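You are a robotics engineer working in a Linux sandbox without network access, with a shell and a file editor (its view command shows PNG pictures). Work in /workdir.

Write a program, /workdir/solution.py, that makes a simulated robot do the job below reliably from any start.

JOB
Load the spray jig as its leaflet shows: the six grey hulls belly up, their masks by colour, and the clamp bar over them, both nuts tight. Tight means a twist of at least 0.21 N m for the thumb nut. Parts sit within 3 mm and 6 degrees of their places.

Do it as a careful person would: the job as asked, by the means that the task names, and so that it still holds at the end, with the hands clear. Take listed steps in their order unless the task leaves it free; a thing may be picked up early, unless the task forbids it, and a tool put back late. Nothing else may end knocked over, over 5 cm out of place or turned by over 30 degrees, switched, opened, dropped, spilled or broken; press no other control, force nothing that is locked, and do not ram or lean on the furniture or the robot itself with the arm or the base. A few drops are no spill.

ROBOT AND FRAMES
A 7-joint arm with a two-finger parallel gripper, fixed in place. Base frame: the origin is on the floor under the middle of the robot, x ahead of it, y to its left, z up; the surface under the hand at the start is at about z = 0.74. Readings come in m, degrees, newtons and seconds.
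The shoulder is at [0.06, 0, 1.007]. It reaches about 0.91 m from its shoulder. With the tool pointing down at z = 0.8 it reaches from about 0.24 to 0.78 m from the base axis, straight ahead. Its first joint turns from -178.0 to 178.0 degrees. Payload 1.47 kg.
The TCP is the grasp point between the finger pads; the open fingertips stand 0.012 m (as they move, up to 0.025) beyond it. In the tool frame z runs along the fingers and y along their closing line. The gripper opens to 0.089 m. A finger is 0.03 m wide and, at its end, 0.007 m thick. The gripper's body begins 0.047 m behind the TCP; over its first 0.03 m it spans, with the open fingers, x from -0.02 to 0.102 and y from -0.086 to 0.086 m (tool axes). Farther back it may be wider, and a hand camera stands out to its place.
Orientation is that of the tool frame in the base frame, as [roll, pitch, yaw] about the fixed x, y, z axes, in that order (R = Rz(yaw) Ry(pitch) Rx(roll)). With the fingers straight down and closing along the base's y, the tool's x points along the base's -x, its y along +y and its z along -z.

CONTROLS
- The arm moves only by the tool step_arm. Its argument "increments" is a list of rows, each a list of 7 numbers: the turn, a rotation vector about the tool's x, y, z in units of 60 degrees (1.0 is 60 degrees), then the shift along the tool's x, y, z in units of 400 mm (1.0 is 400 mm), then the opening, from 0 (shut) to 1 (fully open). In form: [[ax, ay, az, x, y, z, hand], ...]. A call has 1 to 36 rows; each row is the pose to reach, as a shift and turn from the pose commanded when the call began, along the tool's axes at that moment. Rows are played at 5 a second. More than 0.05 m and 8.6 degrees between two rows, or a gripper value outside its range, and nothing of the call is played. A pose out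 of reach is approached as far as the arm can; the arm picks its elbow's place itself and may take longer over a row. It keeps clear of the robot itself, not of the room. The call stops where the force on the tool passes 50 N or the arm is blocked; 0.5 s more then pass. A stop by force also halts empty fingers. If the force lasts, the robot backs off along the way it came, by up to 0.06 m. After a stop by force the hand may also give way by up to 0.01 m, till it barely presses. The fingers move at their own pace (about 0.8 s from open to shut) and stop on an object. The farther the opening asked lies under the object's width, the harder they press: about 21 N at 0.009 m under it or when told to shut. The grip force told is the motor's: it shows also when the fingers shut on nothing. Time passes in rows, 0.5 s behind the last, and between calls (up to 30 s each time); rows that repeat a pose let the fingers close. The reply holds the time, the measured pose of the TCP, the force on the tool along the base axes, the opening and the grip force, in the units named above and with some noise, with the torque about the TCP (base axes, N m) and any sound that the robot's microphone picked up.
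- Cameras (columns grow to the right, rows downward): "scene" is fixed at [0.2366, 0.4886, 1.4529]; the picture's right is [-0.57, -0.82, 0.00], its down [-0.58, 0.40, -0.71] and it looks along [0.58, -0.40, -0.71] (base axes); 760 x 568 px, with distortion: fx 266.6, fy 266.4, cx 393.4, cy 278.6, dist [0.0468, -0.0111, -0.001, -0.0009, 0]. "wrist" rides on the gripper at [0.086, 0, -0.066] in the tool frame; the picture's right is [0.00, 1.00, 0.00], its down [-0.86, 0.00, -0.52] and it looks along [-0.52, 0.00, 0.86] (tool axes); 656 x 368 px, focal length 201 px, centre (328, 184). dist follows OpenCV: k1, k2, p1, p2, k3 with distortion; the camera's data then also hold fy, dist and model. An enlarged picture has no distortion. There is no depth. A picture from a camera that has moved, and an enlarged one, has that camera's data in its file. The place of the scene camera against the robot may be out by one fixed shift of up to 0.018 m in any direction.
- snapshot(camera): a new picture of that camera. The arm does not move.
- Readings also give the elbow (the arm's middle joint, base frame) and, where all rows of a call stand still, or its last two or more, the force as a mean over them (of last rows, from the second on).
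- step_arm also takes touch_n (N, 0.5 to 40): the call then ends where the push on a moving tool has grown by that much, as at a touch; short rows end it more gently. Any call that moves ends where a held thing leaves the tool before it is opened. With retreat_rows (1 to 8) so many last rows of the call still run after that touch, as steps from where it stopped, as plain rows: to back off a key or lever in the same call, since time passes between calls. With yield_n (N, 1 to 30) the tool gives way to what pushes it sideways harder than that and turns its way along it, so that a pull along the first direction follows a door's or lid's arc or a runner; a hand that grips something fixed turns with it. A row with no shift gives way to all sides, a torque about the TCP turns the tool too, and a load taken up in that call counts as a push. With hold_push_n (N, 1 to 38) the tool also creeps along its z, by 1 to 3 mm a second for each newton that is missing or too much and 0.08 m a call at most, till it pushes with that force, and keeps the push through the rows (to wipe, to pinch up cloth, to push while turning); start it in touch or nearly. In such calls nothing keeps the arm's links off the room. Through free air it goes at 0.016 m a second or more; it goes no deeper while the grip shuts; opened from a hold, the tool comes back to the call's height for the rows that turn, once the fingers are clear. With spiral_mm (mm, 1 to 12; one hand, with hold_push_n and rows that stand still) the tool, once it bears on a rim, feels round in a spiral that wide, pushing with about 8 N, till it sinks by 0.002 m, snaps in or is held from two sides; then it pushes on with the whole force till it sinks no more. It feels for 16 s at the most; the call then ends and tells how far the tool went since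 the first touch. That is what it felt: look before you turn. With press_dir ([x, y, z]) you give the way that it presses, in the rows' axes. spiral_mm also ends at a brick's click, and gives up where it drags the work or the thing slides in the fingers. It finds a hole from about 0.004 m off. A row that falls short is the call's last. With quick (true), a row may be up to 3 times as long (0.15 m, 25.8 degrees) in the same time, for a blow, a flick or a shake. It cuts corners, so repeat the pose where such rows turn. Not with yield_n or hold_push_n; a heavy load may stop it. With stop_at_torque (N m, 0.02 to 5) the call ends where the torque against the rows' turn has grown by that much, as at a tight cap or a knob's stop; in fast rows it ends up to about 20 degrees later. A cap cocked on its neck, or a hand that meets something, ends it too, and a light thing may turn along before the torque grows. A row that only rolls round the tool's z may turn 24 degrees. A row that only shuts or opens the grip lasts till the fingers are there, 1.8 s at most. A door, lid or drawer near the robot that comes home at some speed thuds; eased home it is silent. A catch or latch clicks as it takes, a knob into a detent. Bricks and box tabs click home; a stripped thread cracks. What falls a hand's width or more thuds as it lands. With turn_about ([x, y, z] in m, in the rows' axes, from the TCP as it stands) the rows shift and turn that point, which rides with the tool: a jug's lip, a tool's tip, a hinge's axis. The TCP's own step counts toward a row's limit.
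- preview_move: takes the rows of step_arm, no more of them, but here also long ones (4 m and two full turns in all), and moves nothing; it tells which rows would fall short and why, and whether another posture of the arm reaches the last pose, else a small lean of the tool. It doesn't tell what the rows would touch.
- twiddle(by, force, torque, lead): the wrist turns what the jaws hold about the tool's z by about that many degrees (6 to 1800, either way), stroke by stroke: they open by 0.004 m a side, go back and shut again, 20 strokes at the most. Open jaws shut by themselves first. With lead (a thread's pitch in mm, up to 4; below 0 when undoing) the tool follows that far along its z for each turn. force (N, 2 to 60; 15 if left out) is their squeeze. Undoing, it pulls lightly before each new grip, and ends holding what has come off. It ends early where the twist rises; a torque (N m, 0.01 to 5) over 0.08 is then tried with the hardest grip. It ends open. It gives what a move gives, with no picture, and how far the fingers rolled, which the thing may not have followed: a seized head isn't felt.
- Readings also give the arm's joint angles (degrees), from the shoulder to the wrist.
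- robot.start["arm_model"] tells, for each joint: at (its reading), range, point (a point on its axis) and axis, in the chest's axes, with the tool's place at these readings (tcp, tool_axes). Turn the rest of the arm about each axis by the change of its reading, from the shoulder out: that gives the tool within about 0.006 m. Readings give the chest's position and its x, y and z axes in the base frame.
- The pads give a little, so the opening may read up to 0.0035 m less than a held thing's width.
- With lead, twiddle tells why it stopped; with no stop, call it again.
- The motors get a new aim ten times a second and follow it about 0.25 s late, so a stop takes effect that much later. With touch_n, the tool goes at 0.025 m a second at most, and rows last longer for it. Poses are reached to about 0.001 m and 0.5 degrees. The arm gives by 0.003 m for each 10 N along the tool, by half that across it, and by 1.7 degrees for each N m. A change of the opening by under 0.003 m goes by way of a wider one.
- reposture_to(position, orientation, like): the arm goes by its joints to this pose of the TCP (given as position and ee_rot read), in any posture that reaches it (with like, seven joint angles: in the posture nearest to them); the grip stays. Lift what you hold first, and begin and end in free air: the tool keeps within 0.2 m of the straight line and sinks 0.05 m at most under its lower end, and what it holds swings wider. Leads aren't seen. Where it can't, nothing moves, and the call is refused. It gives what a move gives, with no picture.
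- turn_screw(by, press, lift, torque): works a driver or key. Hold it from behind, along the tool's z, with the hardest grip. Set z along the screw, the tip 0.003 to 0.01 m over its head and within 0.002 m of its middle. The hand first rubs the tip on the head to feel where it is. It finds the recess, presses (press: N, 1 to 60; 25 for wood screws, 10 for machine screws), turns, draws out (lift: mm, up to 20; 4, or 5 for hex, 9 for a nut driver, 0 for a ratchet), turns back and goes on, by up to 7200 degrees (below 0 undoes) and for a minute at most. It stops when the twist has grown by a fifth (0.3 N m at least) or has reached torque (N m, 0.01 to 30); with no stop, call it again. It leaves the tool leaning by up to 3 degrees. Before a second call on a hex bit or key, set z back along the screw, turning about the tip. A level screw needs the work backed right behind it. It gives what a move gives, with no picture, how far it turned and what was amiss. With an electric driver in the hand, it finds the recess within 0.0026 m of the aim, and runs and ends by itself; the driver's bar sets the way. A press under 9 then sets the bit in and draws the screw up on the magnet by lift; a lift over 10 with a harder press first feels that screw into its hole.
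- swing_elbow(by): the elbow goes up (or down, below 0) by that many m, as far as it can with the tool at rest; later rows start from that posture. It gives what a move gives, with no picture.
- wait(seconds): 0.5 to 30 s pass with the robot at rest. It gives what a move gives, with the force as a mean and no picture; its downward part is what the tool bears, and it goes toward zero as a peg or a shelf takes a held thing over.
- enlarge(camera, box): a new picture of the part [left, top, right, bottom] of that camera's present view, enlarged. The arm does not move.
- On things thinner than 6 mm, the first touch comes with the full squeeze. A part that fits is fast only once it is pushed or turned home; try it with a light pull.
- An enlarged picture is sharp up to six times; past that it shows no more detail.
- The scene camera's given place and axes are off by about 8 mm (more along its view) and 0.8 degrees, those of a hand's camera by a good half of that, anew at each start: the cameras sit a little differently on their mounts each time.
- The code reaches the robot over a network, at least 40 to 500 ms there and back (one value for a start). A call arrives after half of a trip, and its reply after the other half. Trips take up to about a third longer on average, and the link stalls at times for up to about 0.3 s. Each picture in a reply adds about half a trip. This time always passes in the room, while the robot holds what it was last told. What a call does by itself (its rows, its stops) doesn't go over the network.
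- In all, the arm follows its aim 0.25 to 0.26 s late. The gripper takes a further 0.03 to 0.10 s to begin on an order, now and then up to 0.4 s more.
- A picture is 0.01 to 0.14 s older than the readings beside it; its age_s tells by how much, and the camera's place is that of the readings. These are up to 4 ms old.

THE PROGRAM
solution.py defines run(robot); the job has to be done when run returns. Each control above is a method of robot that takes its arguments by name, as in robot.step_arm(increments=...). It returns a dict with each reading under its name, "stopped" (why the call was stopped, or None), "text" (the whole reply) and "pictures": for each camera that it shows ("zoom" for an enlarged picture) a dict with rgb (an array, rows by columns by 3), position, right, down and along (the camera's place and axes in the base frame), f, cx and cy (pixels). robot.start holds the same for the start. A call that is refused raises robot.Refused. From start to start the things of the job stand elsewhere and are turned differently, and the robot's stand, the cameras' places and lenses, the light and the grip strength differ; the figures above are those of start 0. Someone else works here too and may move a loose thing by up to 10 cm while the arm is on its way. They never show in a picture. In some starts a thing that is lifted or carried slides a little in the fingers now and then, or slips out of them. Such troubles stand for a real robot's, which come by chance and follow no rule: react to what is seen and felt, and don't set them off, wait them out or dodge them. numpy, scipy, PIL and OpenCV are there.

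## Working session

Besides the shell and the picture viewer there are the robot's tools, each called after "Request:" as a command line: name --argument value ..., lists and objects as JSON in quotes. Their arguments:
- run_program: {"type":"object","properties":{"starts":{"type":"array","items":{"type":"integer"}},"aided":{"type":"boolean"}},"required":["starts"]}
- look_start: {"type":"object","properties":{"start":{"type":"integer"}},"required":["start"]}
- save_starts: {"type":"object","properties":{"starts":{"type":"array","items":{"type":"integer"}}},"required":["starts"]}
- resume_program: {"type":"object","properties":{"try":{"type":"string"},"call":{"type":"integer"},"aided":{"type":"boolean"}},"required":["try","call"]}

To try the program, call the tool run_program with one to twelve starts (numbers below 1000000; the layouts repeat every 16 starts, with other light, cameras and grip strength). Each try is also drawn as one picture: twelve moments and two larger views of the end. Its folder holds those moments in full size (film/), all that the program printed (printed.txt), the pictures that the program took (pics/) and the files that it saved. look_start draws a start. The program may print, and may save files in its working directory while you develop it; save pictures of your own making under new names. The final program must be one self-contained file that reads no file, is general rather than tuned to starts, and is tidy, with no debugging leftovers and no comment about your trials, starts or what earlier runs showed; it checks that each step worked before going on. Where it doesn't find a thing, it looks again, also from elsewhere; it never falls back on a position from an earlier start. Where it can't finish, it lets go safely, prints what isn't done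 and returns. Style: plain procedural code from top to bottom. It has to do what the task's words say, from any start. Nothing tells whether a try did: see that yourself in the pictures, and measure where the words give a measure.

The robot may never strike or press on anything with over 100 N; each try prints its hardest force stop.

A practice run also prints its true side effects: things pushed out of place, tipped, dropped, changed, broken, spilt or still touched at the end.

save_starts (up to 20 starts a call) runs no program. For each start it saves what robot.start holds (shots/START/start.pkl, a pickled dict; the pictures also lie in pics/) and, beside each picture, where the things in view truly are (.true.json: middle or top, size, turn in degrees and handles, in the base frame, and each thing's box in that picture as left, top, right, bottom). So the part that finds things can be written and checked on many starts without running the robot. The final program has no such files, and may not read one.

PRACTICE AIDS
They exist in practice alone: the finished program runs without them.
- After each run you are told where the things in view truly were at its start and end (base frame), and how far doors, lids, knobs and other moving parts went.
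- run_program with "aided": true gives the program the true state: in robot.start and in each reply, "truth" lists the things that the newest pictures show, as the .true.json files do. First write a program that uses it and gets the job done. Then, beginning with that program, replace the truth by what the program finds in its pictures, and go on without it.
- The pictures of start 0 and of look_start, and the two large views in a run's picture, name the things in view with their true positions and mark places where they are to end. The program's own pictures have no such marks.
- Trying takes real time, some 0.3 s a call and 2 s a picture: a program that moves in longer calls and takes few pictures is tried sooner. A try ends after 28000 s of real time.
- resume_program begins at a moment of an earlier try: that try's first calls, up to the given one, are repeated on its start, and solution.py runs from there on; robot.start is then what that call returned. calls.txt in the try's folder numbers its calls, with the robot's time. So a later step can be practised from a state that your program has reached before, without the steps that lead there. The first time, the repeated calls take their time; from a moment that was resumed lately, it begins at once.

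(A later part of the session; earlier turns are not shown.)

```bash
cd /workdir; cat src/d_see* src/e_jig* src/f_find*
```

```text
# ---------------------------------------------------------------- seeing

def photograph(robot, points=None, margin=0.0):
    """A view from the hand camera, enlarged so that it takes in the points and a margin round them."""
    middle, half = PICTURE / 2, PICTURE / 2
    if points is not None:
        points = apply(inverse(state['tool'] @ state['mount']), points)
        low, high = ((points[:, :2] + side * margin) / np.maximum(points[:, 2:], 0.01) * state['focal'] + middle for side in (-1, 1))
        low, high = np.clip(low.min(axis=0), 0, PICTURE), np.clip(high.max(axis=0), 0, PICTURE)
        half = half * max(1 / 6, *(high - low) / PICTURE)
        middle = np.clip((low + high) / 2, half, PICTURE - half)
    box = np.r_[middle - half, middle + half].round().astype(int).tolist()
    return develop(robot.enlarge(camera='wrist', box=box)['pictures']['zoom'])


def develop(picture):
    """A view: the picture with the tool's pose. The camera's reported place has a steady offset from the arm's readings."""
    told = np.eye(4)
    told[:3] = np.c_[picture['right'], picture['down'], picture['along'], picture['position']]
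    expected = inverse(state['from_base']) @ state['tool'] @ CAMERA_MOUNT
    state['offsets'].append(np.r_[told[:3, 3] - expected[:3, 3], untwist(told @ inverse(expected))[3:]])
    offset = np.median(state['offsets'], axis=0)
    camera = moved_to(twist([0, 0, 0, *-offset[3:]]) @ told, *told[:3, 3] - offset[:3])
    return {'image': np.array(picture['rgb'], np.float32) / state['white'], 'opening': state['reply']['width'],
            'tool': state['from_base'] @ camera @ inverse(CAMERA_MOUNT),
            'focal': picture['f'], 'centre': np.array([picture['cx'], picture['cy']]) - 0.5}


def camera_of(view):
    return view['tool'] @ state['mount']


def project(view, points):
    """The pixels of points that are given in the camera's frame."""
    return points[..., :2] / np.maximum(points[..., 2:], 0.001) * view['focal'] + view['centre']


def sample(view, pixels):
    pixels = pixels.astype(np.float32)
    return cv2.remap(view['image'], pixels[..., 0], pixels[..., 1], cv2.INTER_LINEAR, borderMode=cv2.BORDER_REPLICATE)


def in_sight(view, points):
    """Which points, given in the camera's frame, lie in the picture and are not hidden by the hand."""
    pixels = project(view, points)
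    seen = np.all((pixels > 2) & (pixels < np.array(view['image'].shape[1::-1]) - 3), axis=-1)
    eye, rays = state['mount'][:3, 3], points @ state['mount'][:3, :3].T + 1e-9
    for box in hand_boxes(view['opening'])[:10]:
        low, high = (box[0] - eye) / rays, (box[1] - eye) / rays
        entry, leaving = np.minimum(low, high).max(axis=-1), np.maximum(low, high).min(axis=-1)
        seen &= (entry > leaving) | (entry > 0.98) | (leaving < 0)
    return seen


def colours(view, points):
    """The colours at a grid of points, and which of them are in sight."""
    points = apply(inverse(camera_of(view)), points)
    return sample(view, project(view, points)), in_sight(view, points)


def colour_name(colour):
    red, green, blue = colour
    if blue > 1.4 * red + 0.05:
        return 'blue'
    if green > 1.13 * max(red, blue) + 0.01:
        return 'green'
    if red > 1.4 * blue + 0.05:
        return 'brown' if green < 0.685 * red else 'brass' if red > 2.3 * blue else 'wood'
    return 'black' if green < 0.35 else 'grey'


def is_cream(colour):
    """Whether a colour, or each of an array of them, has the faint yellow of the sleeves, in light or in shadow."""
    red, green, blue = np.moveaxis(colour, -1, 0)
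    return (green > 0.27) & (1.06 * blue < red) & (red < 1.4 * blue) & (green - blue > 0.35 * (red - blue)) & (green < 1.02 * red)


def shade(image):
    """Brightness on a scale on which an edge is about as strong in shadow as in light."""
    return np.log(image + 0.25)


def grid(middle, reach, z, step):
    xs, ys = (np.arange(middle[k] - reach[k], middle[k] + reach[k], step) for k in (0, 1))
    return np.dstack(np.meshgrid(xs, ys, [z]))


def edges_near(view, shape, place, values, reach):
    """For each point of a shape in sight: the edges across it in the picture, their weights, and how the values move it."""
    at = place(values)
    shape = shape[showing(shape, inverse(at)[:3, 3]) & in_sight(view, apply(at, shape[:, 0]))]
    steps = np.arange(-int(reach) - 2, int(reach) + 3)
    if not len(shape):
        return np.zeros((0, len(steps) - 4)), np.zeros((0, len(steps) - 4)), np.zeros((0, len(values)))
    pixels = project(view, apply(at, shape[:, 0]))
    along = project(view, apply(at, shape[:, 0] + 1e-4 * shape[:, 1])) - pixels
    along /= np.linalg.norm(along, axis=1, keepdims=True) + 1e-12
    across = along[:, ::-1] * [1, -1]
    profile = np.mean([sample(view, (pixels + k * along)[:, None] + steps[:, None] * across[:, None]) for k in (-1, 0, 1)], axis=0)
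    rise = np.linalg.norm(shade(profile[:, 2:]) - shade(profile[:, :-2]), axis=2)
    before, peak, after = rise[:, :-2], rise[:, 1:-1], rise[:, 2:]
    offsets = steps[2:-2] + np.clip(0.5 * (before - after) / np.minimum(before - 2 * peak + after, -1e-6), -1, 1)
    weights = ((peak >= before) & (peak > after)) * peak ** 2 / (peak ** 2 + FAINT_EDGE ** 2)
    slopes = [((project(view, apply(place(values + 1e-5 * unit), shape[:, 0])) - pixels) * across).sum(axis=1) / 1e-5 for unit in np.eye(len(values))]
    return offsets, weights, np.transpose(slopes)


def align(sights, spread, reach):
    """Fits shapes to pictures. A sight is a view, a shape, and the shape's pose in the camera's frame as a function of
    the values sought; spread tells how far each may lie from zero. Returns them and the share of edges that was found."""
    values, spread = np.zeros(len(spread)), np.array(spread)
    for reach in (reach, max(reach / 2, 4), 4):
        offsets, weights, slopes = (np.vstack(rows) for rows in zip(*[edges_near(*sight, values, reach) for sight in sights]))
        change = np.zeros(len(values))
        for blur in np.geomspace(reach / 2, max(reach / 6, 1), 12):
            pull = weights * np.exp(-0.5 * ((offsets - (slopes @ change)[:, None]) / blur) ** 2)
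            total = pull.sum(axis=1) + 1e-9
            trusted = slopes.T * total / (total + 0.3) / (2 + blur) ** 2
            change = np.linalg.solve(trusted @ slopes + np.diag(spread ** -2), trusted @ ((pull * offsets).sum(axis=1) / total) - values / spread ** 2)
        values = values + change
    return values, pull.max(axis=1).sum() / max(len(pull), 20)


# ---------------------------------------------------------------- the jig and its leaflet

def balance(view):
    """Takes the bright things in a view, other than glare, to be white."""
    image = view['image'][(view['image'] * state['white']).max(axis=2) < 252]
    low, high = np.percentile(image.sum(axis=1), (75, 90))
    white = np.median(image[(image.sum(axis=1) >= low) & (image.sum(axis=1) <= high)], axis=0)
    view['image'] /= white
    state['white'] = state['white'] * white


def labels_in(view, middle, reach, step):
    """The middles of the red patches that have the size of the jig's labels."""
    points = grid(middle, (reach, reach), PLATE, step)
    image, seen = colours(view, points)
    red, green, blue = image.transpose(2, 0, 1)
    count, patches = cv2.connectedComponents(np.uint8(seen & (np.minimum(red - 2 * green + blue, red - blue) > 0.25 * red + 0.03)))
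    found = []
    for number in range(1, count):
        centre, sides, _ = cv2.minAreaRect(np.float32(points[patches == number][:, :2] * 1000))
        if 11 < min(sides) < 26 and 28 < max(sides) < 46:
            found.append(np.array([*centre, 1000 * PLATE]) / 1000)
    return found


def jig_in(view):
    """The jig's pose from two labels with grey plate between them, or None."""
    for left, right in permutations(labels_in(view, view['tool'][:2, 3], 0.6, 0.002), 2):
        x, y, _ = right - left
        jig = pose(*(left + right)[:2] / 2, 0, np.degrees(np.arctan2(y, x))) @ pose(y=-LABEL_Y)
        if abs(np.hypot(x, y) - 2 * LABEL_X) < 0.025 and apply(inverse(jig), shoulder())[1] < 0:
            image, seen = colours(view, apply(jig, grid((0, -0.04), (0.17, 0.02), PLATE, 0.004)))
            if np.mean((image.min(axis=2) > np.maximum(0.3, 0.7 * image.max(axis=2))) & seen) > 0.75:
                return jig
    return None


def fit_labels(sightings, mount_spread):
    """Finds the jig's pose, and how the camera really sits on the hand, from close pictures of the two labels."""
    def place(view, side, base):
        return lambda values: (inverse(camera_of(view) @ twist((base + values)[:6])) @ shifted_jig(base + values)
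                               @ pose(side * LABEL_X, LABEL_Y, PLATE))

    def shifted_jig(values):
        return state['jig'] @ pose(values[6], values[7], 0, np.degrees(values[8]))

    def misfit(values):
        return np.hstack([values / spread] + [project(view, place(view, side, 0)(values)[:3, 3]) - pixel for view, side, pixel in sightings])

    spread = np.r_[np.repeat([0.004, 0.02], 3) * mount_spread, 0.02, 0.02, 0.05]
    rough = least_squares(misfit, np.zeros(9), x_scale=spread, loss='soft_l1', f_scale=3).x
    fine, support = align([(view, SHAPES['label'], place(view, side, rough)) for view, side, _ in sightings], spread, 10)
    state['jig'], state['mount'] = shifted_jig(rough + fine), state['mount'] @ twist((rough + fine)[:6])
    return support


def sight_label(view, side):
    """A list with the sighting of a label in a view, if it is there."""
    found = labels_in(view, apply(state['jig'], [side * LABEL_X, LABEL_Y, PLATE]), 0.05, 0.0005)
    return [(view, side, project(view, apply(inverse(camera_of(view)), point))) for point in found[:1]]


def largest_patch(points, chosen):
    """The pose, length and width of the largest patch among the chosen points of a grid. The pose's x runs along it."""
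    chosen = cv2.morphologyEx(np.uint8(chosen), cv2.MORPH_OPEN, np.ones((3, 3)))
    count, patches, measures, _ = cv2.connectedComponentsWithStats(chosen)
    if count < 2:
        return np.eye(4), 0.0, 0.0
    centre, sides, angle = cv2.minAreaRect(np.float32(1000 * points[patches == 1 + np.argmax(measures[1:, 4])][:, :2]))
    angle += 90 * (sides[0] < sides[1])
    return pose(centre[0] / 1000, centre[1] / 1000, 0, (angle + 90) % 180 - 90), max(sides) / 1000, min(sides) / 1000


def board_in(view):
    """The pose of the wooden board on which the bar and the washers lie, from its front edge, or None."""
    points = grid((0, -0.15), (0.3, 0.08), TABLE + BOARD[2], 0.001)
    red, green, blue = colours(view, points)[0].transpose(2, 0, 1)
    at, length, width = largest_patch(points, (red > 1.3 * blue) & (red < 2.3 * blue) & (green > 0.7 * red))
    return at @ pose(0, (BOARD[1] - width) / 2, TABLE) if abs(length - BOARD[0]) < 0.02 else None


def mask_colours_in(view):
    """The masks' colours from left to right, read along the blue bar in the leaflet's view from above, or None."""
    points = grid((0.135, 0.05), (0.085, 0.03), 0, 0.0005)
    red, _, blue = colours(view, apply(LEAFLET, points))[0].transpose(2, 0, 1)
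    bar, length, _ = largest_patch(points, blue > 1.4 * red + 0.05)
    names = []
    for nest in NESTS:
        spots = np.vstack([grid((nest, side), (0.019, 0.016), 0, 0.002) for side in (-0.035, 0.035)])
        image, seen = colours(view, apply(LEAFLET @ bar, spots * length / 0.396))
        votes = [colour_name(colour) for colour in image[seen]]
        names += [name for name, share in (('green', 0.25), ('brown', 0.25), ('black', 0.55)) if votes.count(name) > share * seen.size][:1]
    return names if length > 0.09 and len(names) == len(NESTS) else None


# ---------------------------------------------------------------- finding parts in a view
# A part is a dict with its kind, colour and pose, and with its seat once it is in place.

def is_round(kind):
    return KINDS[kind]['size'][0] == KINDS[kind]['size'][1]


def middle_of(part):
    return apply(part['pose'], [0, 0, KINDS[part['kind']]['size'][2] / 2])


def colour_of(view, kind, at):
    """The name of the colour that a part's top face has, if the part lies at that pose, in the light round it."""
    angles = np.linspace(0, 2 * np.pi, 40)
    loop = np.c_[np.cos(angles), np.sin(angles), np.zeros(40)]
    loop = loop / np.linalg.norm(loop, 2 if is_round(kind) else np.inf, axis=1, keepdims=True) * KINDS[kind]['size']
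    (face, around), seen = colours(view, apply(at @ pose(z=KINDS[kind]['face']), [0.36 * loop, 0.8 * loop]))
    light = np.clip(np.percentile(around.mean(axis=1), 75), 0.5, 1.2)
    return colour_name(np.median(face[seen[0]], axis=0) / light) if seen[0].mean() > 0.8 else None


def edge_field(image):
    """At each pixel, the cosine and sine of twice the edge's direction, scaled by how clear the edge is."""
    across, down = cv2.Sobel(shade(image), -1, 1, 0) / 4, cv2.Sobel(shade(image), -1, 0, 1) / 4
    field = np.dstack([(down ** 2 - across ** 2).sum(axis=2), -2 * (across * down).sum(axis=2)])
    return field / ((across ** 2 + down ** 2).sum(axis=2, keepdims=True) + FAINT_EDGE ** 2)


def doubled(runs):
    """Directions in the form in which an edge field holds them."""
    angles = 2 * np.arctan2(runs[:, 1], runs[:, 0])
    return np.c_[np.cos(angles), np.sin(angles)]


def likely_places(kind, view, middle, reach, floor):
    """Poses at which the picture's edges run as the part's top edges would, the best first."""
    shape, face, step = SHAPES[kind], KINDS[kind]['face'], max(0.001, KINDS[kind]['size'][0] / 220)
    shape = shape[showing(shape, UP + [0, 1e-3, 0]) & (np.abs(shape[:, 0, 2] - face) < 0.005)]
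    margin = int(np.linalg.norm(shape[:, 0, :2], axis=1).max() / step) + 1
    points = grid(middle, np.add(reach, margin * step), floor + face, step)
    image, seen = colours(view, points)
    field = cv2.GaussianBlur(edge_field(image) * seen[..., None], (0, 0), 1)
    yaws, scores = np.arange(0, 1 if is_round(kind) else 180, min(5, 200 / margin)), []
    for yaw in yaws:
        spots, runs = (shape[:, :2] @ pose(yaw=yaw)[:2, :3].T).transpose(1, 0, 2)
        template = np.zeros((2 * margin + 1, 2 * margin + 1, 2), np.float32)
        np.add.at(template, tuple(np.round(spots.T[::-1] / step).astype(int) + margin), doubled(runs))
        scores.append(cv2.matchTemplate(field, template, cv2.TM_CCORR) / len(shape))
    best = np.max(scores, axis=0)
    rows, columns = np.nonzero((best == cv2.dilate(best, np.ones((9, 9)))) & (best > max(0.1, 0.35 * best.max())))
    return [pose(*points[row + margin, column + margin, :2], floor, yaws[np.argmax([score[row, column] for score in scores])])
            for row, column in sorted(zip(rows, columns), key=lambda peak: -best[peak])[:40]]


def likely_hulls(view, middle, reach, floor):
    """Poses at which two dark spots lie where a hull has its screw holes."""
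    points = grid(middle, np.add(reach, 0.05), floor + BELLY, 0.0007)
    image, seen = colours(view, points)
    grey = cv2.GaussianBlur(shade(image).mean(axis=2), (0, 0), 1.3)
    depth = cv2.erode(grey, cv2.circle(np.zeros((15, 15), np.uint8), (7, 7), 6, 1)) - grey
    spots = points[(depth == cv2.dilate(depth, np.ones((9, 9)))) & (depth > 0.06) & seen]
    places = [pose(*first[:2], floor, np.degrees(np.arctan2(*(second - first)[1::-1]))) @ pose(x=0.0425)
              for first, second in permutations(spots, 2) if abs(np.linalg.norm(second - first) - 0.0685) < 0.003]
    return [at for at in places if np.all(np.abs(at[:2, 3] - middle) < reach)]


def likely_sleeves(view, middle, reach, floor):
    """Poses, standing or lying, in which a sleeve has the outline of a cream patch, and those at which its end may show."""
    camera, places = camera_of(view), []
    cream = cv2.morphologyEx(np.uint8(is_cream(cv2.GaussianBlur(view['image'], (0, 0), 1))), cv2.MORPH_OPEN, np.ones((5, 5)))
    for contour in cv2.findContours(cream, cv2.RETR_EXTERNAL, cv2.CHAIN_APPROX_SIMPLE)[0]:
        patch, guesses = np.float32(cv2.convexHull(contour)), []
        ray = camera[:3, :3] @ [*(cv2.minAreaRect(patch)[0] - view['centre']) / view['focal'], 1]
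        for at in [pose(z=floor)] + [pose(z=floor, yaw=yaw) @ FALLEN for yaw in range(0, 180, 10)]:
            height = middle_of({'kind': 'sleeve', 'pose': at})[2]
            at = pose(*(camera[:3, 3] + ray * (height - camera[2, 3]) / ray[2])[:2]) @ at
            outline = cv2.convexHull(np.float32(project(view, apply(inverse(camera) @ at, SHAPES['sleeve'][:, 0]))))
            shared = cv2.intersectConvexConvex(outline, patch)[0]
            guesses.append((shared / (cv2.contourArea(outline) + cv2.contourArea(patch) - shared + 1), at))
        places += [at for likeness, at in (guesses[0], max(guesses[1:], key=lambda guess: guess[0])) if likeness > 0.4]
    places = [at for at in places if np.all(np.abs(at[:2, 3] - middle) < np.add(reach, 0.02))]
    return places + likely_places('sleeve', view, middle, reach, floor)[:12]


def fit(views, kind, guess, spread, leeway):
    """The pose of a part near a guess, and the share of its edges that the pictures show there.
    A sleeve has few edges, so it must show its colour as well."""
    def place(view):
        return lambda values: inverse(camera_of(view)) @ guess @ twist(values)

    reach = np.clip(leeway * views[0]['focal'] / np.linalg.norm((guess - camera_of(views[0]))[:3, 3]), 4, 60)
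    values, support = align([(view, SHAPES[kind], place(view)) for view in views], np.maximum(spread, 1e-6), reach)
    at = guess @ twist(values)
    if kind == 'sleeve':
        image, seen = colours(views[0], apply(at, [box_points((-0.0045, -0.0045, 0.003), (0.0045, 0.0045, 0.034))]))
        support *= min(1, 1.5 * is_cream(image[seen]).sum() / max(seen.sum(), 1))
    return at, support


def tipped(kind, at):
    """The poses that a long part takes when it is tipped about an edge of its top face, or slid a little."""
    length, width, _ = KINDS[kind]['size']
    turns = [(pose(0, side * width / 2), pose(roll=angle)) for side in (-1, 1) for angle in (-40, -20, 20, 40)]
    turns += [(pose(side * length / 2), turn) for side in (-1, 1) for turn in (pose(pitch=-15), pose(pitch=15), pose(side * 0.005))]
    hinges = [(raised(edge, KINDS[kind]['face']), turn) for edge, turn in turns]
    return [at @ hinge @ turn @ inverse(hinge) for hinge, turn in hinges]


def fit_askew(view, kind, guess, shares):
    """As fit, for a part that may lean or lie on top of something: the best of fits from several tilts, and from
    these shares of the way to the camera. A long part is then tipped further for as long as that helps."""
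    def best_of(starts, leeway):
        fits = [fit([view], kind, start, spread, leeway) for start in starts]
        at, _ = max(fits, key=lambda result: result[1] * (is_round(kind) or may_rest(result[0])))
        return fit([view], kind, at, spread, 0.002)

    def may_rest(at):
        return lean(at) < 55 and TABLE - 0.004 < at[2, 3] < 0.795 and at[:3, 2] @ ray > 0.25 * np.linalg.norm(ray)

    middle = middle_of({'kind': kind, 'pose': guess})
    ray = camera_of(view)[:3, 3] - middle
    spread = [0.004, 0.004, 0.004, 0.15, 0.15, 0.1 * (not is_round(kind))]
    at, support = best_of([pose(*middle + share * ray, 0, pitch, roll) @ pose(*-middle) @ guess
                           for share, pitch, roll in product(shares, (0, -18, 18), (0, -18, 18))], 0.003)
    for _ in range(0 if is_round(kind) else 4):
        further, better = best_of(tipped(kind, at), 0.009)
        if better < support + 0.01 or not may_rest(further):
            break
        at, support = further, better
    return at, support


def parts_in(view, kind, middle, reach, askew):
    """What may be parts of one kind in a region of a view. If they may lie askew, several heights and tilts are tried."""
    found, likely = [], {'hull': likely_hulls, 'sleeve': likely_sleeves}.get(kind, partial(likely_places, kind))
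    for floor in (0.743, 0.757, 0.772, 0.787) if askew else [KINDS[kind]['floor']]:
        for guess in likely(view, middle, reach, floor):
            colour = 'cream' if kind == 'sleeve' else colour_of(view, kind, guess)
            if colour in KINDS[kind]['colours']:
                spread = [0.005, 0.005, 0.008, 0, 0, 0] if is_round(kind) else [0.005, 0.005, 0.0005, 0, 0, 0.1]
                spread[3:5] = [0.1 * (askew or lean(guess) > 45)] * 2
                spread[2] += 0.005 * askew
                at, support = fit([view], kind, guess, spread, 0.002 if kind == 'hull' else 0.004)
                found.append({'kind': kind, 'colour': colour, 'pose': at, 'support': support, 'seat': None, 'eye': camera_of(view)[:3, 3]})
    distinct = []
    for part in sorted(found, key=lambda part: -part['support']):
        if all(part['colour'] != other['colour'] or overlap(part, other) < 0.6 for other in distinct):
            distinct.append(part)
    for part in distinct[:10] if askew and kind != 'bar' else []:
        part['pose'], part['support'] = fit_askew(view, kind, part['pose'], [0])
    # A fit that is partly hidden, or free to lean, finds more of its edges by chance, so it is worth less.
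    for part in distinct:
        part['worth'] = part['support'] * colours(view, [body_points(part)])[1].mean() - KINDS[kind]['least'] - 0.1 * askew
    return [part for part in distinct if part['support'] > KINDS[kind]['least'] and part['worth'] > -0.1]


def overlap(first, second):
    """The share of the smaller of two parts that the other covers, as seen from above."""
    outlines = [cv2.convexHull(np.float32(1000 * body_points(part)[:, :2])) for part in (first, second)]
    return cv2.intersectConvexConvex(*outlines)[0] / min(cv2.contourArea(outline) for outline in outlines)


def body_points(part):
    length, width, height = KINDS[part['kind']]['size']
    return apply(part['pose'], box_points((-length / 2, -width / 2, 0), (length / 2, width / 2, height)))


def search(view, part, pivot, ranges):
    """Looks for a part round its supposed pose, within so many metres along and degrees about the pivot's axes.
    Returns its pose and the share of its edges that the picture shows there."""
    from_pivot, local = inverse(camera_of(view)) @ pivot, inverse(pivot) @ part['pose']
    shape = placed(SHAPES[part['kind']], local)
    shape = shape[showing(shape, inverse(from_pivot)[:3, 3]) & in_sight(view, apply(from_pivot, shape[:, 0]))]
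    if len(shape) < 20:
        return part['pose'], 0.0
    blur = 0.0006 * view['focal'] / np.linalg.norm(from_pivot[:3, 3])
    field = {'image': cv2.GaussianBlur(edge_field(cv2.GaussianBlur(view['image'], (0, 0), 1)), (0, 0), blur)}
    steps = np.repeat([0.001, np.degrees(0.001 / np.linalg.norm(shape[:, 0], axis=1).max())], 3)
    values = [np.arange(-(limit // step), limit // step + 1) * step for limit, step in zip(ranges, steps)]
    shifts, guesses = np.array(list(product(*values[:3]))), []
    for turn in product(*values[3:]):
        turned = placed(shape, from_pivot @ twist([0, 0, 0, *np.radians(turn)]))
        runs = doubled(project(view, turned[:, 0] + 1e-4 * turned[:, 1]) - project(view, turned[:, 0]))
        scores = (sample(field, project(view, turned[:, 0] + (shifts @ from_pivot[:3, :3].T)[:, None])) * runs).sum(axis=(1, 2))
        guesses += [(scores[best], np.r_[shifts[best], np.radians(turn)]) for best in np.argsort(-scores)[:2]]
    guesses.sort(key=lambda guess: -guess[0])
    starts = [part['pose']] + [pivot @ twist(guess) @ local for _, guess in guesses[:4]]
    spread = [0.001, 0.001, 0.001] + ([0.08, 0.08, 0] if is_round(part['kind']) else [0.02, 0.02, 0.02])
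    best, _ = max((fit([view], part['kind'], start, spread, 0.0015) for start in starts), key=lambda result: result[1])
    return fit([view], part['kind'], best, spread, 0.001)
```

```bash
cd /workdir; cat src/g_survey* src/h_plan*
```

```text
# ---------------------------------------------------------------- getting to know the bench

OVER_JIG = hand_pose(0, -0.06, 0.98, 90, 15)

# From where the bench is looked over, and the middle and reach of the region seen. The last one is the jig.
REGIONS = ((hand_pose(0.28, 0.017, 0.97, 0, 22), (0.34, 0.02), (0.13, 0.26)),
           (hand_pose(0, -0.13, 0.97, 90), (0, -0.15), (0.27, 0.09)),
           (hand_pose(-0.28, 0.017, 0.97, 180, 22), (-0.34, 0.02), (0.13, 0.26)),
           (OVER_JIG, (0, 0), (0.25, 0.08)))


def corners(middle, reach):
    return [(*np.add(middle, np.multiply(reach, signs)), z) for signs in product((-1, 1), repeat=2) for z in (TABLE, 0.77)]


def look_from(robot, station, points=None, margin=0.0):
    travel(robot, station, FULL_OPENING)
    play(robot, [state['aim']])
    return photograph(robot, points, margin)


def label_middle(side):
    return apply(state['jig'], [side * LABEL_X, LABEL_Y, PLATE])


def take_stance(robot, direction):
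    """Brings the arm into its usual posture, high up, with the hand looking out in a direction of the base frame."""
    move(robot, raised(state['aim'], max(0, 1.08 - state['aim'][2, 3])))
    station = hand_pose(*(SHOULDER + 0.32 * outward(direction))[:2], 1.08, direction + 90, 20)
    orientation = Rotation.from_matrix(station[:3, :3]).as_euler('xyz', degrees=True)
    note(robot.reposture_to(position=station[:3, 3].tolist(), orientation=orientation.tolist(), like=[direction, -25, 0, 125, 0, 85, -105]))
    state['aim'] = state['tool']


def unwind_arm(robot):
    """The arm picks its elbow's place itself, and may end up with its upper arm turned right round."""
    if abs(state['reply']['joint angles'][2]) > 90:
        travel(robot, OVER_JIG)
        take_stance(robot, wrap(bearing((0, 0)) - heading(state['from_base'])))


def find_jig(robot):
    """Looks round the robot till the jig shows, and makes it the origin."""
    for direction in (15, 50, -20, 85, -55, 120, -90):
        take_stance(robot, direction)
        view = photograph(robot)
        balance(view)
        jig = jig_in(view)
        if jig is not None:
            change_frame(jig)
            return
    raise Trouble('the jig was not found')


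def sight_labels_from_above(robot):
    left = look_from(robot, OVER_JIG, [label_middle(-1)], 0.04)
    return sight_label(left, -1) + sight_label(photograph(robot, [label_middle(1)], 0.04), 1)


def measure_jig(robot):
    """Fixes the jig's pose, and the camera's on the hand, from pictures of the labels from several sides."""
    sightings = sight_labels_from_above(robot)
    if len(sightings) == 2:
        fit_labels(sightings, 0.001)
    for side, turn, back, aside in ((-1, 90, -0.01, 0), (-1, -90, 0.07, 0.08), (1, -90, -0.01, 0), (1, 90, 0.07, -0.08)):
        label = label_middle(side)
        station = pose(*label[:2], 0.845, bearing(label) + turn) @ hand_pose(-back, -aside, 0, 0)
        sightings += sight_label(look_from(robot, station, [label], 0.04), side)
    measured = len(sightings) >= 5 and fit_labels(sightings, 1) > 0.5
    change_frame(state['jig'])
    return measured


def follow_jig(robot):
    """The jig is not fixed to the bench. If it has shifted, so have the parts in it."""
    sightings, before = sight_labels_from_above(robot), state['jig']
    if len(sightings) == 2:
        fit_labels(sightings, 0.001)
    for part in state['parts']:
        if part['seat'] is not None:
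            part['pose'] = state['jig'] @ inverse(before) @ part['pose']


def read_leaflet(robot):
    """The seats that the leaflet shows, each with the kind and colour of its part."""
    panel = apply(LEAFLET, grid((0.135, 0.05), (0.08, 0.03), 0, 0.02).reshape(-1, 3))
    for station in (hand_pose(0.11, -0.01, 0.87, 0), hand_pose(0.135, -0.03, 0.88, 90, 25), hand_pose(0.09, -0.03, 0.90, 0)):
        masks = mask_colours_in(look_from(robot, station, panel, 0.01))
        if masks:
            return [{'kind': kind, 'colour': masks[number] if kind == 'mask' else KINDS[kind]['colours'][0],
                     'pose': pose(place, 0, step['seat'], step['yaw'])}
                    for kind, step in STEPS.items() for number, place in enumerate(step['places'])]
    raise Trouble('the leaflet could not be read')


def survey(robot, sought=None, attempt=0):
    """Finds the loose parts. Those of a sought kind may have been dropped, so they are also looked for askew and on the jig.
    Each further attempt looks from somewhat elsewhere."""
    shift, found = pose(*0.025 * min(attempt, 1) * outward(140 * attempt)), []
    for station, middle, reach in REGIONS if sought else REGIONS[:-1]:
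        view = look_from(robot, shift @ station, corners(middle, reach), 0.01)
        if station is not OVER_JIG:
            balance(view)
            found += [part for kind in KINDS for part in parts_in(view, kind, middle, reach, False)]
            state['board'] = board_in(view) if state['board'] is None and middle[0] == 0 else state['board']
        found += parts_in(view, sought, middle, reach, True) if sought else []
    admit(found, sought)


def lift_out(part, room):
    """A picture tells distances poorly, so a small part that seems sunk into something is moved up along the line of sight."""
    width, _, height = KINDS[part['kind']]['size']
    slant = np.radians(lean(part['pose']))
    depth = (height * np.cos(slant) + width * np.sin(slant)) / 2 - 0.0015
    ray = part['eye'] - middle_of(part)
    while middle_of(part)[2] - depth < TABLE or clearance([middle_of(part) - depth * UP], room) <= 0:
        part['pose'] = pose(*0.001 * ray / ray[2]) @ part['pose']


def in_line(part, other):
    """Whether the line of sight to a part passes through the middle of another."""
    ray = middle_of(part) - part['eye']
    return np.linalg.norm(np.cross(ray, middle_of(other) - part['eye'])) < 0.014 * np.linalg.norm(ray)


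def clash(part, other, sought):
    """Whether a find is a known part seen again, or a piece of one. Only what may have been dropped can lie on top of other parts."""
    if matches(part, other):
        return overlap(part, other) > (0.6 if part['kind'] == sought else 0.25) or in_line(part, other) or (not other['seat'] and in_line(other, part))
    return sought not in (part['kind'], other['kind']) and overlap(part, other) > 0.25


def admit(found, sought):
    """Keeps the clearest finds, as many as the leaflet calls for. One that a close look has not borne out counts for less."""
    state['parts'] = [part for part in state['parts'] if part['seat']]
    room = [(into, half, rounding) for into, half, rounding in solids(None) if not rounding]
    for part in found:
        if is_round(part['kind']):
            lift_out(part, room)
        part['worth'] -= 0.15 * sum(np.linalg.norm(middle_of(part) - spot) < 0.02 for spot in state['doubts'])
    for part in sorted(found, key=lambda part: (list(KINDS).index(part['kind']), -part['worth'])):
        wanted = sum(matches(seat, part) for seat in state['seats']) - sum(matches(other, part) for other in state['parts'])
        if wanted and not any(clash(part, other, sought) for other in state['parts']):
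            state['parts'].append(part)


def matches(first, second):
    return (first['kind'], first['colour']) == (second['kind'], second['colour'])


def free_seats(kind):
    return [seat for seat in state['seats'] if seat['kind'] == kind and not any(part['seat'] is seat for part in state['parts'])]


# ---------------------------------------------------------------- planning
# A plan names the tool's pose at the part, the opening with which it comes, and the width that it should find there.

def solids(leaving_out):
    """What stands on the bench and round it, as boxes: the pose of the underside, the size, and the rounding of the sides."""
    jig, board = state['jig'], state['board']
    boxes = [(pose(y=0.369), (2, 0.2, 2), 0), (LEAFLET @ pose(0, 0.155, -0.3), (0.43, 0.31, 0.3), 0), (jig, (0.456, 0.14, PLATE), 0)]
    for side in (-1, 1):
        boxes += [(pose(side * 0.71), (0.4, 2, 0.8), 0), (pose(side * 0.69, 0.27), (0.4, 0.4, 1), 0)]
        boxes += [(jig @ pose(STUDS[side > 0]), STUD, STUD[0] / 2)] + [(jig @ pose(nest, side * PIN_Y), PIN, PIN[0] / 2) for nest in NESTS]
        if board is not None:
            boxes += [(board @ pose(side * BOARD[0] / 4), (BOARD[0] / 2, *BOARD[1:]), 0),
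                      (board @ pose(side * 0.13, 0.027), (0.012, 0.026, 0.014), 0), (board @ pose(side * 0.025, -0.027), (0.012, 0.026, 0.013), 0)]
    for part in state['parts']:
        if part is not leaving_out:
            size = KINDS[part['kind']]['size']
            boxes += [(part['pose'], size, size[0] / 2 * is_round(part['kind']))] + [(part['pose'], KNOB, 0)] * (part['kind'] == 'mask')
    return [(inverse(at @ pose(z=size[2] / 2)), np.array(size) / 2, rounding) for at, size, rounding in boxes]


def clearance(points, room):
    least = 1.0
    for into, half, rounding in room:
        beyond = np.abs(apply(into, points)) - half
        least = min(least, np.maximum(np.hypot(*np.maximum(beyond[:, :2] + rounding, 0).T) - rounding, beyond[:, 2]).min())
    return least


@lru_cache
def hand_points(*openings):
    return np.vstack([box_points(*box) for box in hand_boxes(openings[0])] + [box_points(*box) for box in hand_boxes(openings[1])[[0, 4]]])


def crowding(tool, opening, width, room):
    """A cost for how near the hand comes to other things while its fingers go from one opening to another."""
    points = apply(tool, hand_points(opening, width))
    gap = min(clearance(points, room), 2 * (points[:, 2].min() - TABLE))
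    return np.inf if gap < 0.001 else max(0, 1 - gap / 0.005)


def strain(tool):
    """A cost for how awkward a pose is for the arm."""
    span, bend, wrist = posture(tool)
    if tool[2, 2] > -0.55 or not 0.17 < span < 0.628 or bend < 22 or abs(wrist) > 148:
        return np.inf
    return lean(tool) / 10 + (wrist / 120) ** 4 + max(0, span - 0.61) * 50 + max(0, 30 - bend) / 8


def shunned(tool):
    """Whether both of the last two setbacks came over this place, with the fingers closing this way."""
    return sum(np.linalg.norm((tool - at)[:2, 3]) < 0.025 and abs(tool[:3, 1] @ at[:3, 1]) > 0.95 for at in state['setbacks'][-2:]) == 2


def holds(part, pitches):
    """The poses in which the fingers can close on a part: strain, tool, width, and the part's pose as it is taken."""
    kind, poses, found = part['kind'], [part['pose']], []
    length, width, height = KNOB if kind == 'mask' else KINDS[kind]['size']
    yaw_step, pitch_step = (15, 10) if is_round(kind) else (90 if kind == 'mask' else 180, 5)
    if is_round(kind):
        level = poses[0] @ pose(yaw=np.degrees(np.arctan2(poses[0][2, 1], poses[0][2, 0])) * (lean(poses[0]) > 5))
        poses = [level, level @ pose(z=height, roll=180)]
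    sides = [(at, pose(z=STEPS[kind]['grip'], yaw=yaw), length if yaw % 180 else width) for at in poses for yaw in range(0, 360, yaw_step)]
    sides += [(poses[0], pose(z=height / 2, pitch=90) @ pose(yaw=yaw), height) for yaw in (90, 270) if kind == 'sleeve']
    for (at, side, across), pitch in product(sides, range(pitches[0], pitches[1] + 1, pitch_step)):
        tool = at @ side @ hand_pose(0, 0, 0, 0, pitch)
        if tool[2, 2] < -0.55 and abs(tool[2, 1]) < 0.5 and not shunned(tool):
            # The more the fingers slant, the nearer to their lower corner they take the part. Upright, they may take it off their middle.
            slant = np.degrees(np.arcsin(tool[2, 0]))
            edge = np.sign(slant) * np.interp(abs(slant), (0, 10, 45), (0, 0.0125 if kind in ('washer', 'nut') else 0.0033, 0.015))
            tool = raised(tool @ pose(edge, 0, -fingertip(across)), (0.015 - abs(edge)) * abs(tool[2, 0]) - 0.005)
            offsets = (0, -0.009, 0.009, -0.02, 0.02)[:5 if kind == 'hull' else 3] if any(pitches) and abs(edge) < 0.003 else (0,)
            found += [(strain(tool) + 80 * abs(offset), tool @ pose(offset), across, at) for offset in offsets]
    return sorted(found, key=lambda hold: hold[0])


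def best_goal(kind, goals, grip, width, room):
    """Of several poses for a held part, the easiest to set it down in, and the cost of that.
    A washer is so thin that the fingertips may come to rest beside it."""
    least, best = np.inf, None
    for cost, number in sorted((strain(goal @ inverse(grip)), number) for number, goal in enumerate(goals)):
        if cost < least:
            cost += crowding(raised(goals[number] @ inverse(grip), 0.005 * (kind == 'washer')), width + RELEASE, width, room)
        if cost < least:
            least, best = cost, goals[number]
    return least, best


def carrying_plan(part, goals, pitches):
    """The easiest grasp with which a part can be taken to one of the goals, or None. Where room is tight, the fingers open
    less or stay higher. A washer gives them so little to hold that they go down till they bear on what it lies on."""
    room, least, best = solids(part), np.inf, None
    stride, count, sink = {'washer': (0.001, 4, 0.002), 'hull': (0.002, 3, 0)}.get(part['kind'], (0.002, 4, 0))
    for cost, tool, width, at in holds(part, pitches) if goals else []:
        if cost >= least:
            break
        extra, lift, spare = min((crowding(raised(tool, lift * stride), width + spare, width, room) + 0.45 * lift + 0.6 * (spare < 0.01), lift, spare)
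                                 for lift, spare in product(range(count), (0.013, 0.006)))
        if cost + extra < least:
            tool = raised(tool, lift * stride - sink)
            cost += extra + best_goal(part['kind'], goals, inverse(tool) @ at, width, room)[0]
            if cost < least:
                least, best = cost, {'tool': tool, 'opening': width + spare, 'width': width, 'pose': at}
    return best


def seat_for(part):
    """A small part goes to the nearest seat. The nests are filled from the far end, so that little is carried over full ones."""
    seats = [seat for seat in free_seats(part['kind']) if matches(seat, part)]
    if is_round(part['kind']):
        return min(seats, key=lambda seat: abs(seat['pose'][0, 3] - middle_of(part)[0]))
    side = sum(middle_of(other)[0] for other in state['parts'] if other['kind'] == part['kind'] and other['seat'] is None)
    return min(seats, key=lambda seat: side * seat['pose'][0, 3])


def poses_in(seat):
    turns = range(0, 360, 15 if is_round(seat['kind']) else 360 if seat['kind'] == 'hull' else 180)
    return [state['jig'] @ seat['pose'] @ pose(yaw=turn) for turn in turns]


def free_spots(part):
    """Poses in which a part can be set aside: the bar's on its board, the others' on bare bench within easy reach."""
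    if part['kind'] == 'bar':
        return [] if state['board'] is None else [state['board'] @ pose(0, 0.027, 0.014, turn) for turn in (0, 180)]
    room, spots = solids(part), []
    turns = [pose(yaw=turn) for turn in (range(-90, 91, 45) if part['kind'] == 'hull' else range(0, 360, 45))]
    if part['kind'] == 'sleeve':
        turns += [pose(yaw=turn) @ FALLEN @ pose(yaw=spin) for turn in (-90, 90) for spin in (0, 180)]
    for x, y in grid((0, -0.04), (0.39, 0.15), 0, 0.03).reshape(-1, 3)[:, :2]:
        distance = np.hypot(*(x, y) - shoulder()[:2])
        for turn in turns if 0.33 < distance < 0.6 else []:
            spot = pose(x, y, TABLE, bearing((x, y))) @ turn
            points = body_points({**part, 'pose': spot})
            gap = clearance(points, room)
            if gap > 0.012 and points[:, 1].min() > -0.225:
                spots.append((distance - 10 * min(gap, 0.03), spot))
    return [spot for _, spot in sorted(spots, key=lambda spot: spot[0])[:60]]


def seating_plan(part):
    return carrying_plan(part, poses_in(seat_for(part)), STEPS[part['kind']]['pitches'])


def regrasping_plan(part):
    return carrying_plan(part, free_spots(part), {'hull': (-30, 30), 'bar': (0, 0), 'sleeve': (-90, 90)}.get(part['kind'], (-50, 50)))


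def pressing_pose(point, turn, slant):
    """The shut fingers with their lower edge on a point, slanting towards the robot, the camera away from the leaflet."""
    side = np.sign(point[0])
    edge = pose(0, -side * np.sign(slant) * 0.006, -fingertip(0))
    return pose(*point, -side * turn, roll=slant) @ hand_pose(0, 0, 0, 90 - 90 * side) @ edge


def clear_pulls(part, room):
    """The shifts by which a part can slide to an open place beside the jig, each with a cost."""
    points, middle, pulls = body_points(part), middle_of(part), []
    needed = min(0.008, clearance(points, room) - 0.001)
    for x, y in product((0.30, 0.33, 0.36, 0.39), (-0.18, -0.12, -0.06, 0, 0.06, 0.12)):
        pull = np.array([np.sign(middle[0]) * x, y, middle[2]]) - middle
        gap, distance = clearance(points + pull, room), np.linalg.norm((middle + pull - shoulder())[:2])
        swept = np.vstack([points + share * pull for share in np.linspace(0.05, 1, 12)])
        if np.linalg.norm(pull) > 0.04 and gap > 0.008 and clearance(swept, room) > needed:
            pulls.append((100 * max(0, distance - 0.61) + 5 * np.linalg.norm(pull) + 200 * max(0, 0.02 - gap), pull))
    return pulls


def dragging_plan(part):
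    """For a part on the bench that is too far off or too hemmed in to be gripped: the poses between which the fingers draw it."""
    if part['kind'] not in ('hull', 'mask') or body_points(part)[:, 2].min() > TABLE + 0.004 or lean(part['pose']) > 5:
        return None
    room, plans = solids(part), []
    pulls = clear_pulls(part, room)
    spots = [(0, 0, KNOB[2])] if part['kind'] == 'mask' else [(along, 0, BELLY) for along in (0, -0.02, 0.02)]
    for spot, turn, slant in product(spots, range(-10, 41, 10), (0, 10, 20, 30, 35, 40, 45, 50, 55)):
        point = apply(part['pose'], spot)
        tool = pressing_pose(point, turn, slant)
        cost = strain(tool) + 100 * abs(spot[0]) + 3 * (slant == 0)
        if cost < np.inf and crowding(tool, 0.0, 0.0, room) < 0.5:
            for (effort, pull), last in product(pulls, {min(slant, 15), min(slant, 1)}):
                end = pressing_pose(point + pull, turn, last)
                plans.append((cost + effort + strain(end) + 3 * (last < 10), {'tool': tool, 'opening': 0.0, 'end': end, 'pull': pull}))
    for cost, plan in sorted(plans, key=lambda plan: plan[0]):
        if cost < np.inf and all(crowding(at, 0.0, 0.0, room) < 0.5 for at in line(plan['tool'], plan['end'])):
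            return plan
    return None


def looking_plan(part):
    """For a part that has been seen only from afar: a pose over which to see it better."""
    room = solids(part)
    for cost, tool, _, _ in [] if part.get('measured') else holds(part, (-20, 50)):
        if cost + crowding(raised(tool, HOVER), 0.03, 0.03, room) < np.inf:
            return {'tool': tool, 'opening': 0.03}
    return None


def lies_on_top(part):
    x, y, z = middle_of(part)
    return (abs(x) < 0.24 and abs(y) < 0.085) or (not is_round(part['kind']) and z > TABLE + KINDS[part['kind']]['size'][2] / 2 + 0.004)


def choose(kind):
    """The part to deal with next, and how. What lies on the jig or on other parts comes first, then what can go straight
    to its seat. The rows of hulls and masks are cleared outwards from the jig's line, so that none is carried over another."""
    loose = [part for part in state['parts'] if part['seat'] is None]
    loose.sort(key=lambda part: -abs(middle_of(part)[0]) if is_round(kind) else abs(middle_of(part)[1]))
    due = [part for part in loose if part['kind'] == kind]
    due = [part for part in due if lies_on_top(part)] or due
    if not due:
        raise Trouble(f'no loose {kind} was found')
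    in_the_way = [part for part in loose if part is not due[0] and not part.get('aside') and np.linalg.norm(middle_of(part) - middle_of(due[0])) < 0.12]
    for way, part in [*product((seating_plan, regrasping_plan, dragging_plan, looking_plan), due), *product([regrasping_plan], in_the_way)]:
        plan = way(part)
        if plan:
            return part, way, plan
    raise Trouble(f'no {kind} can be reached')
```

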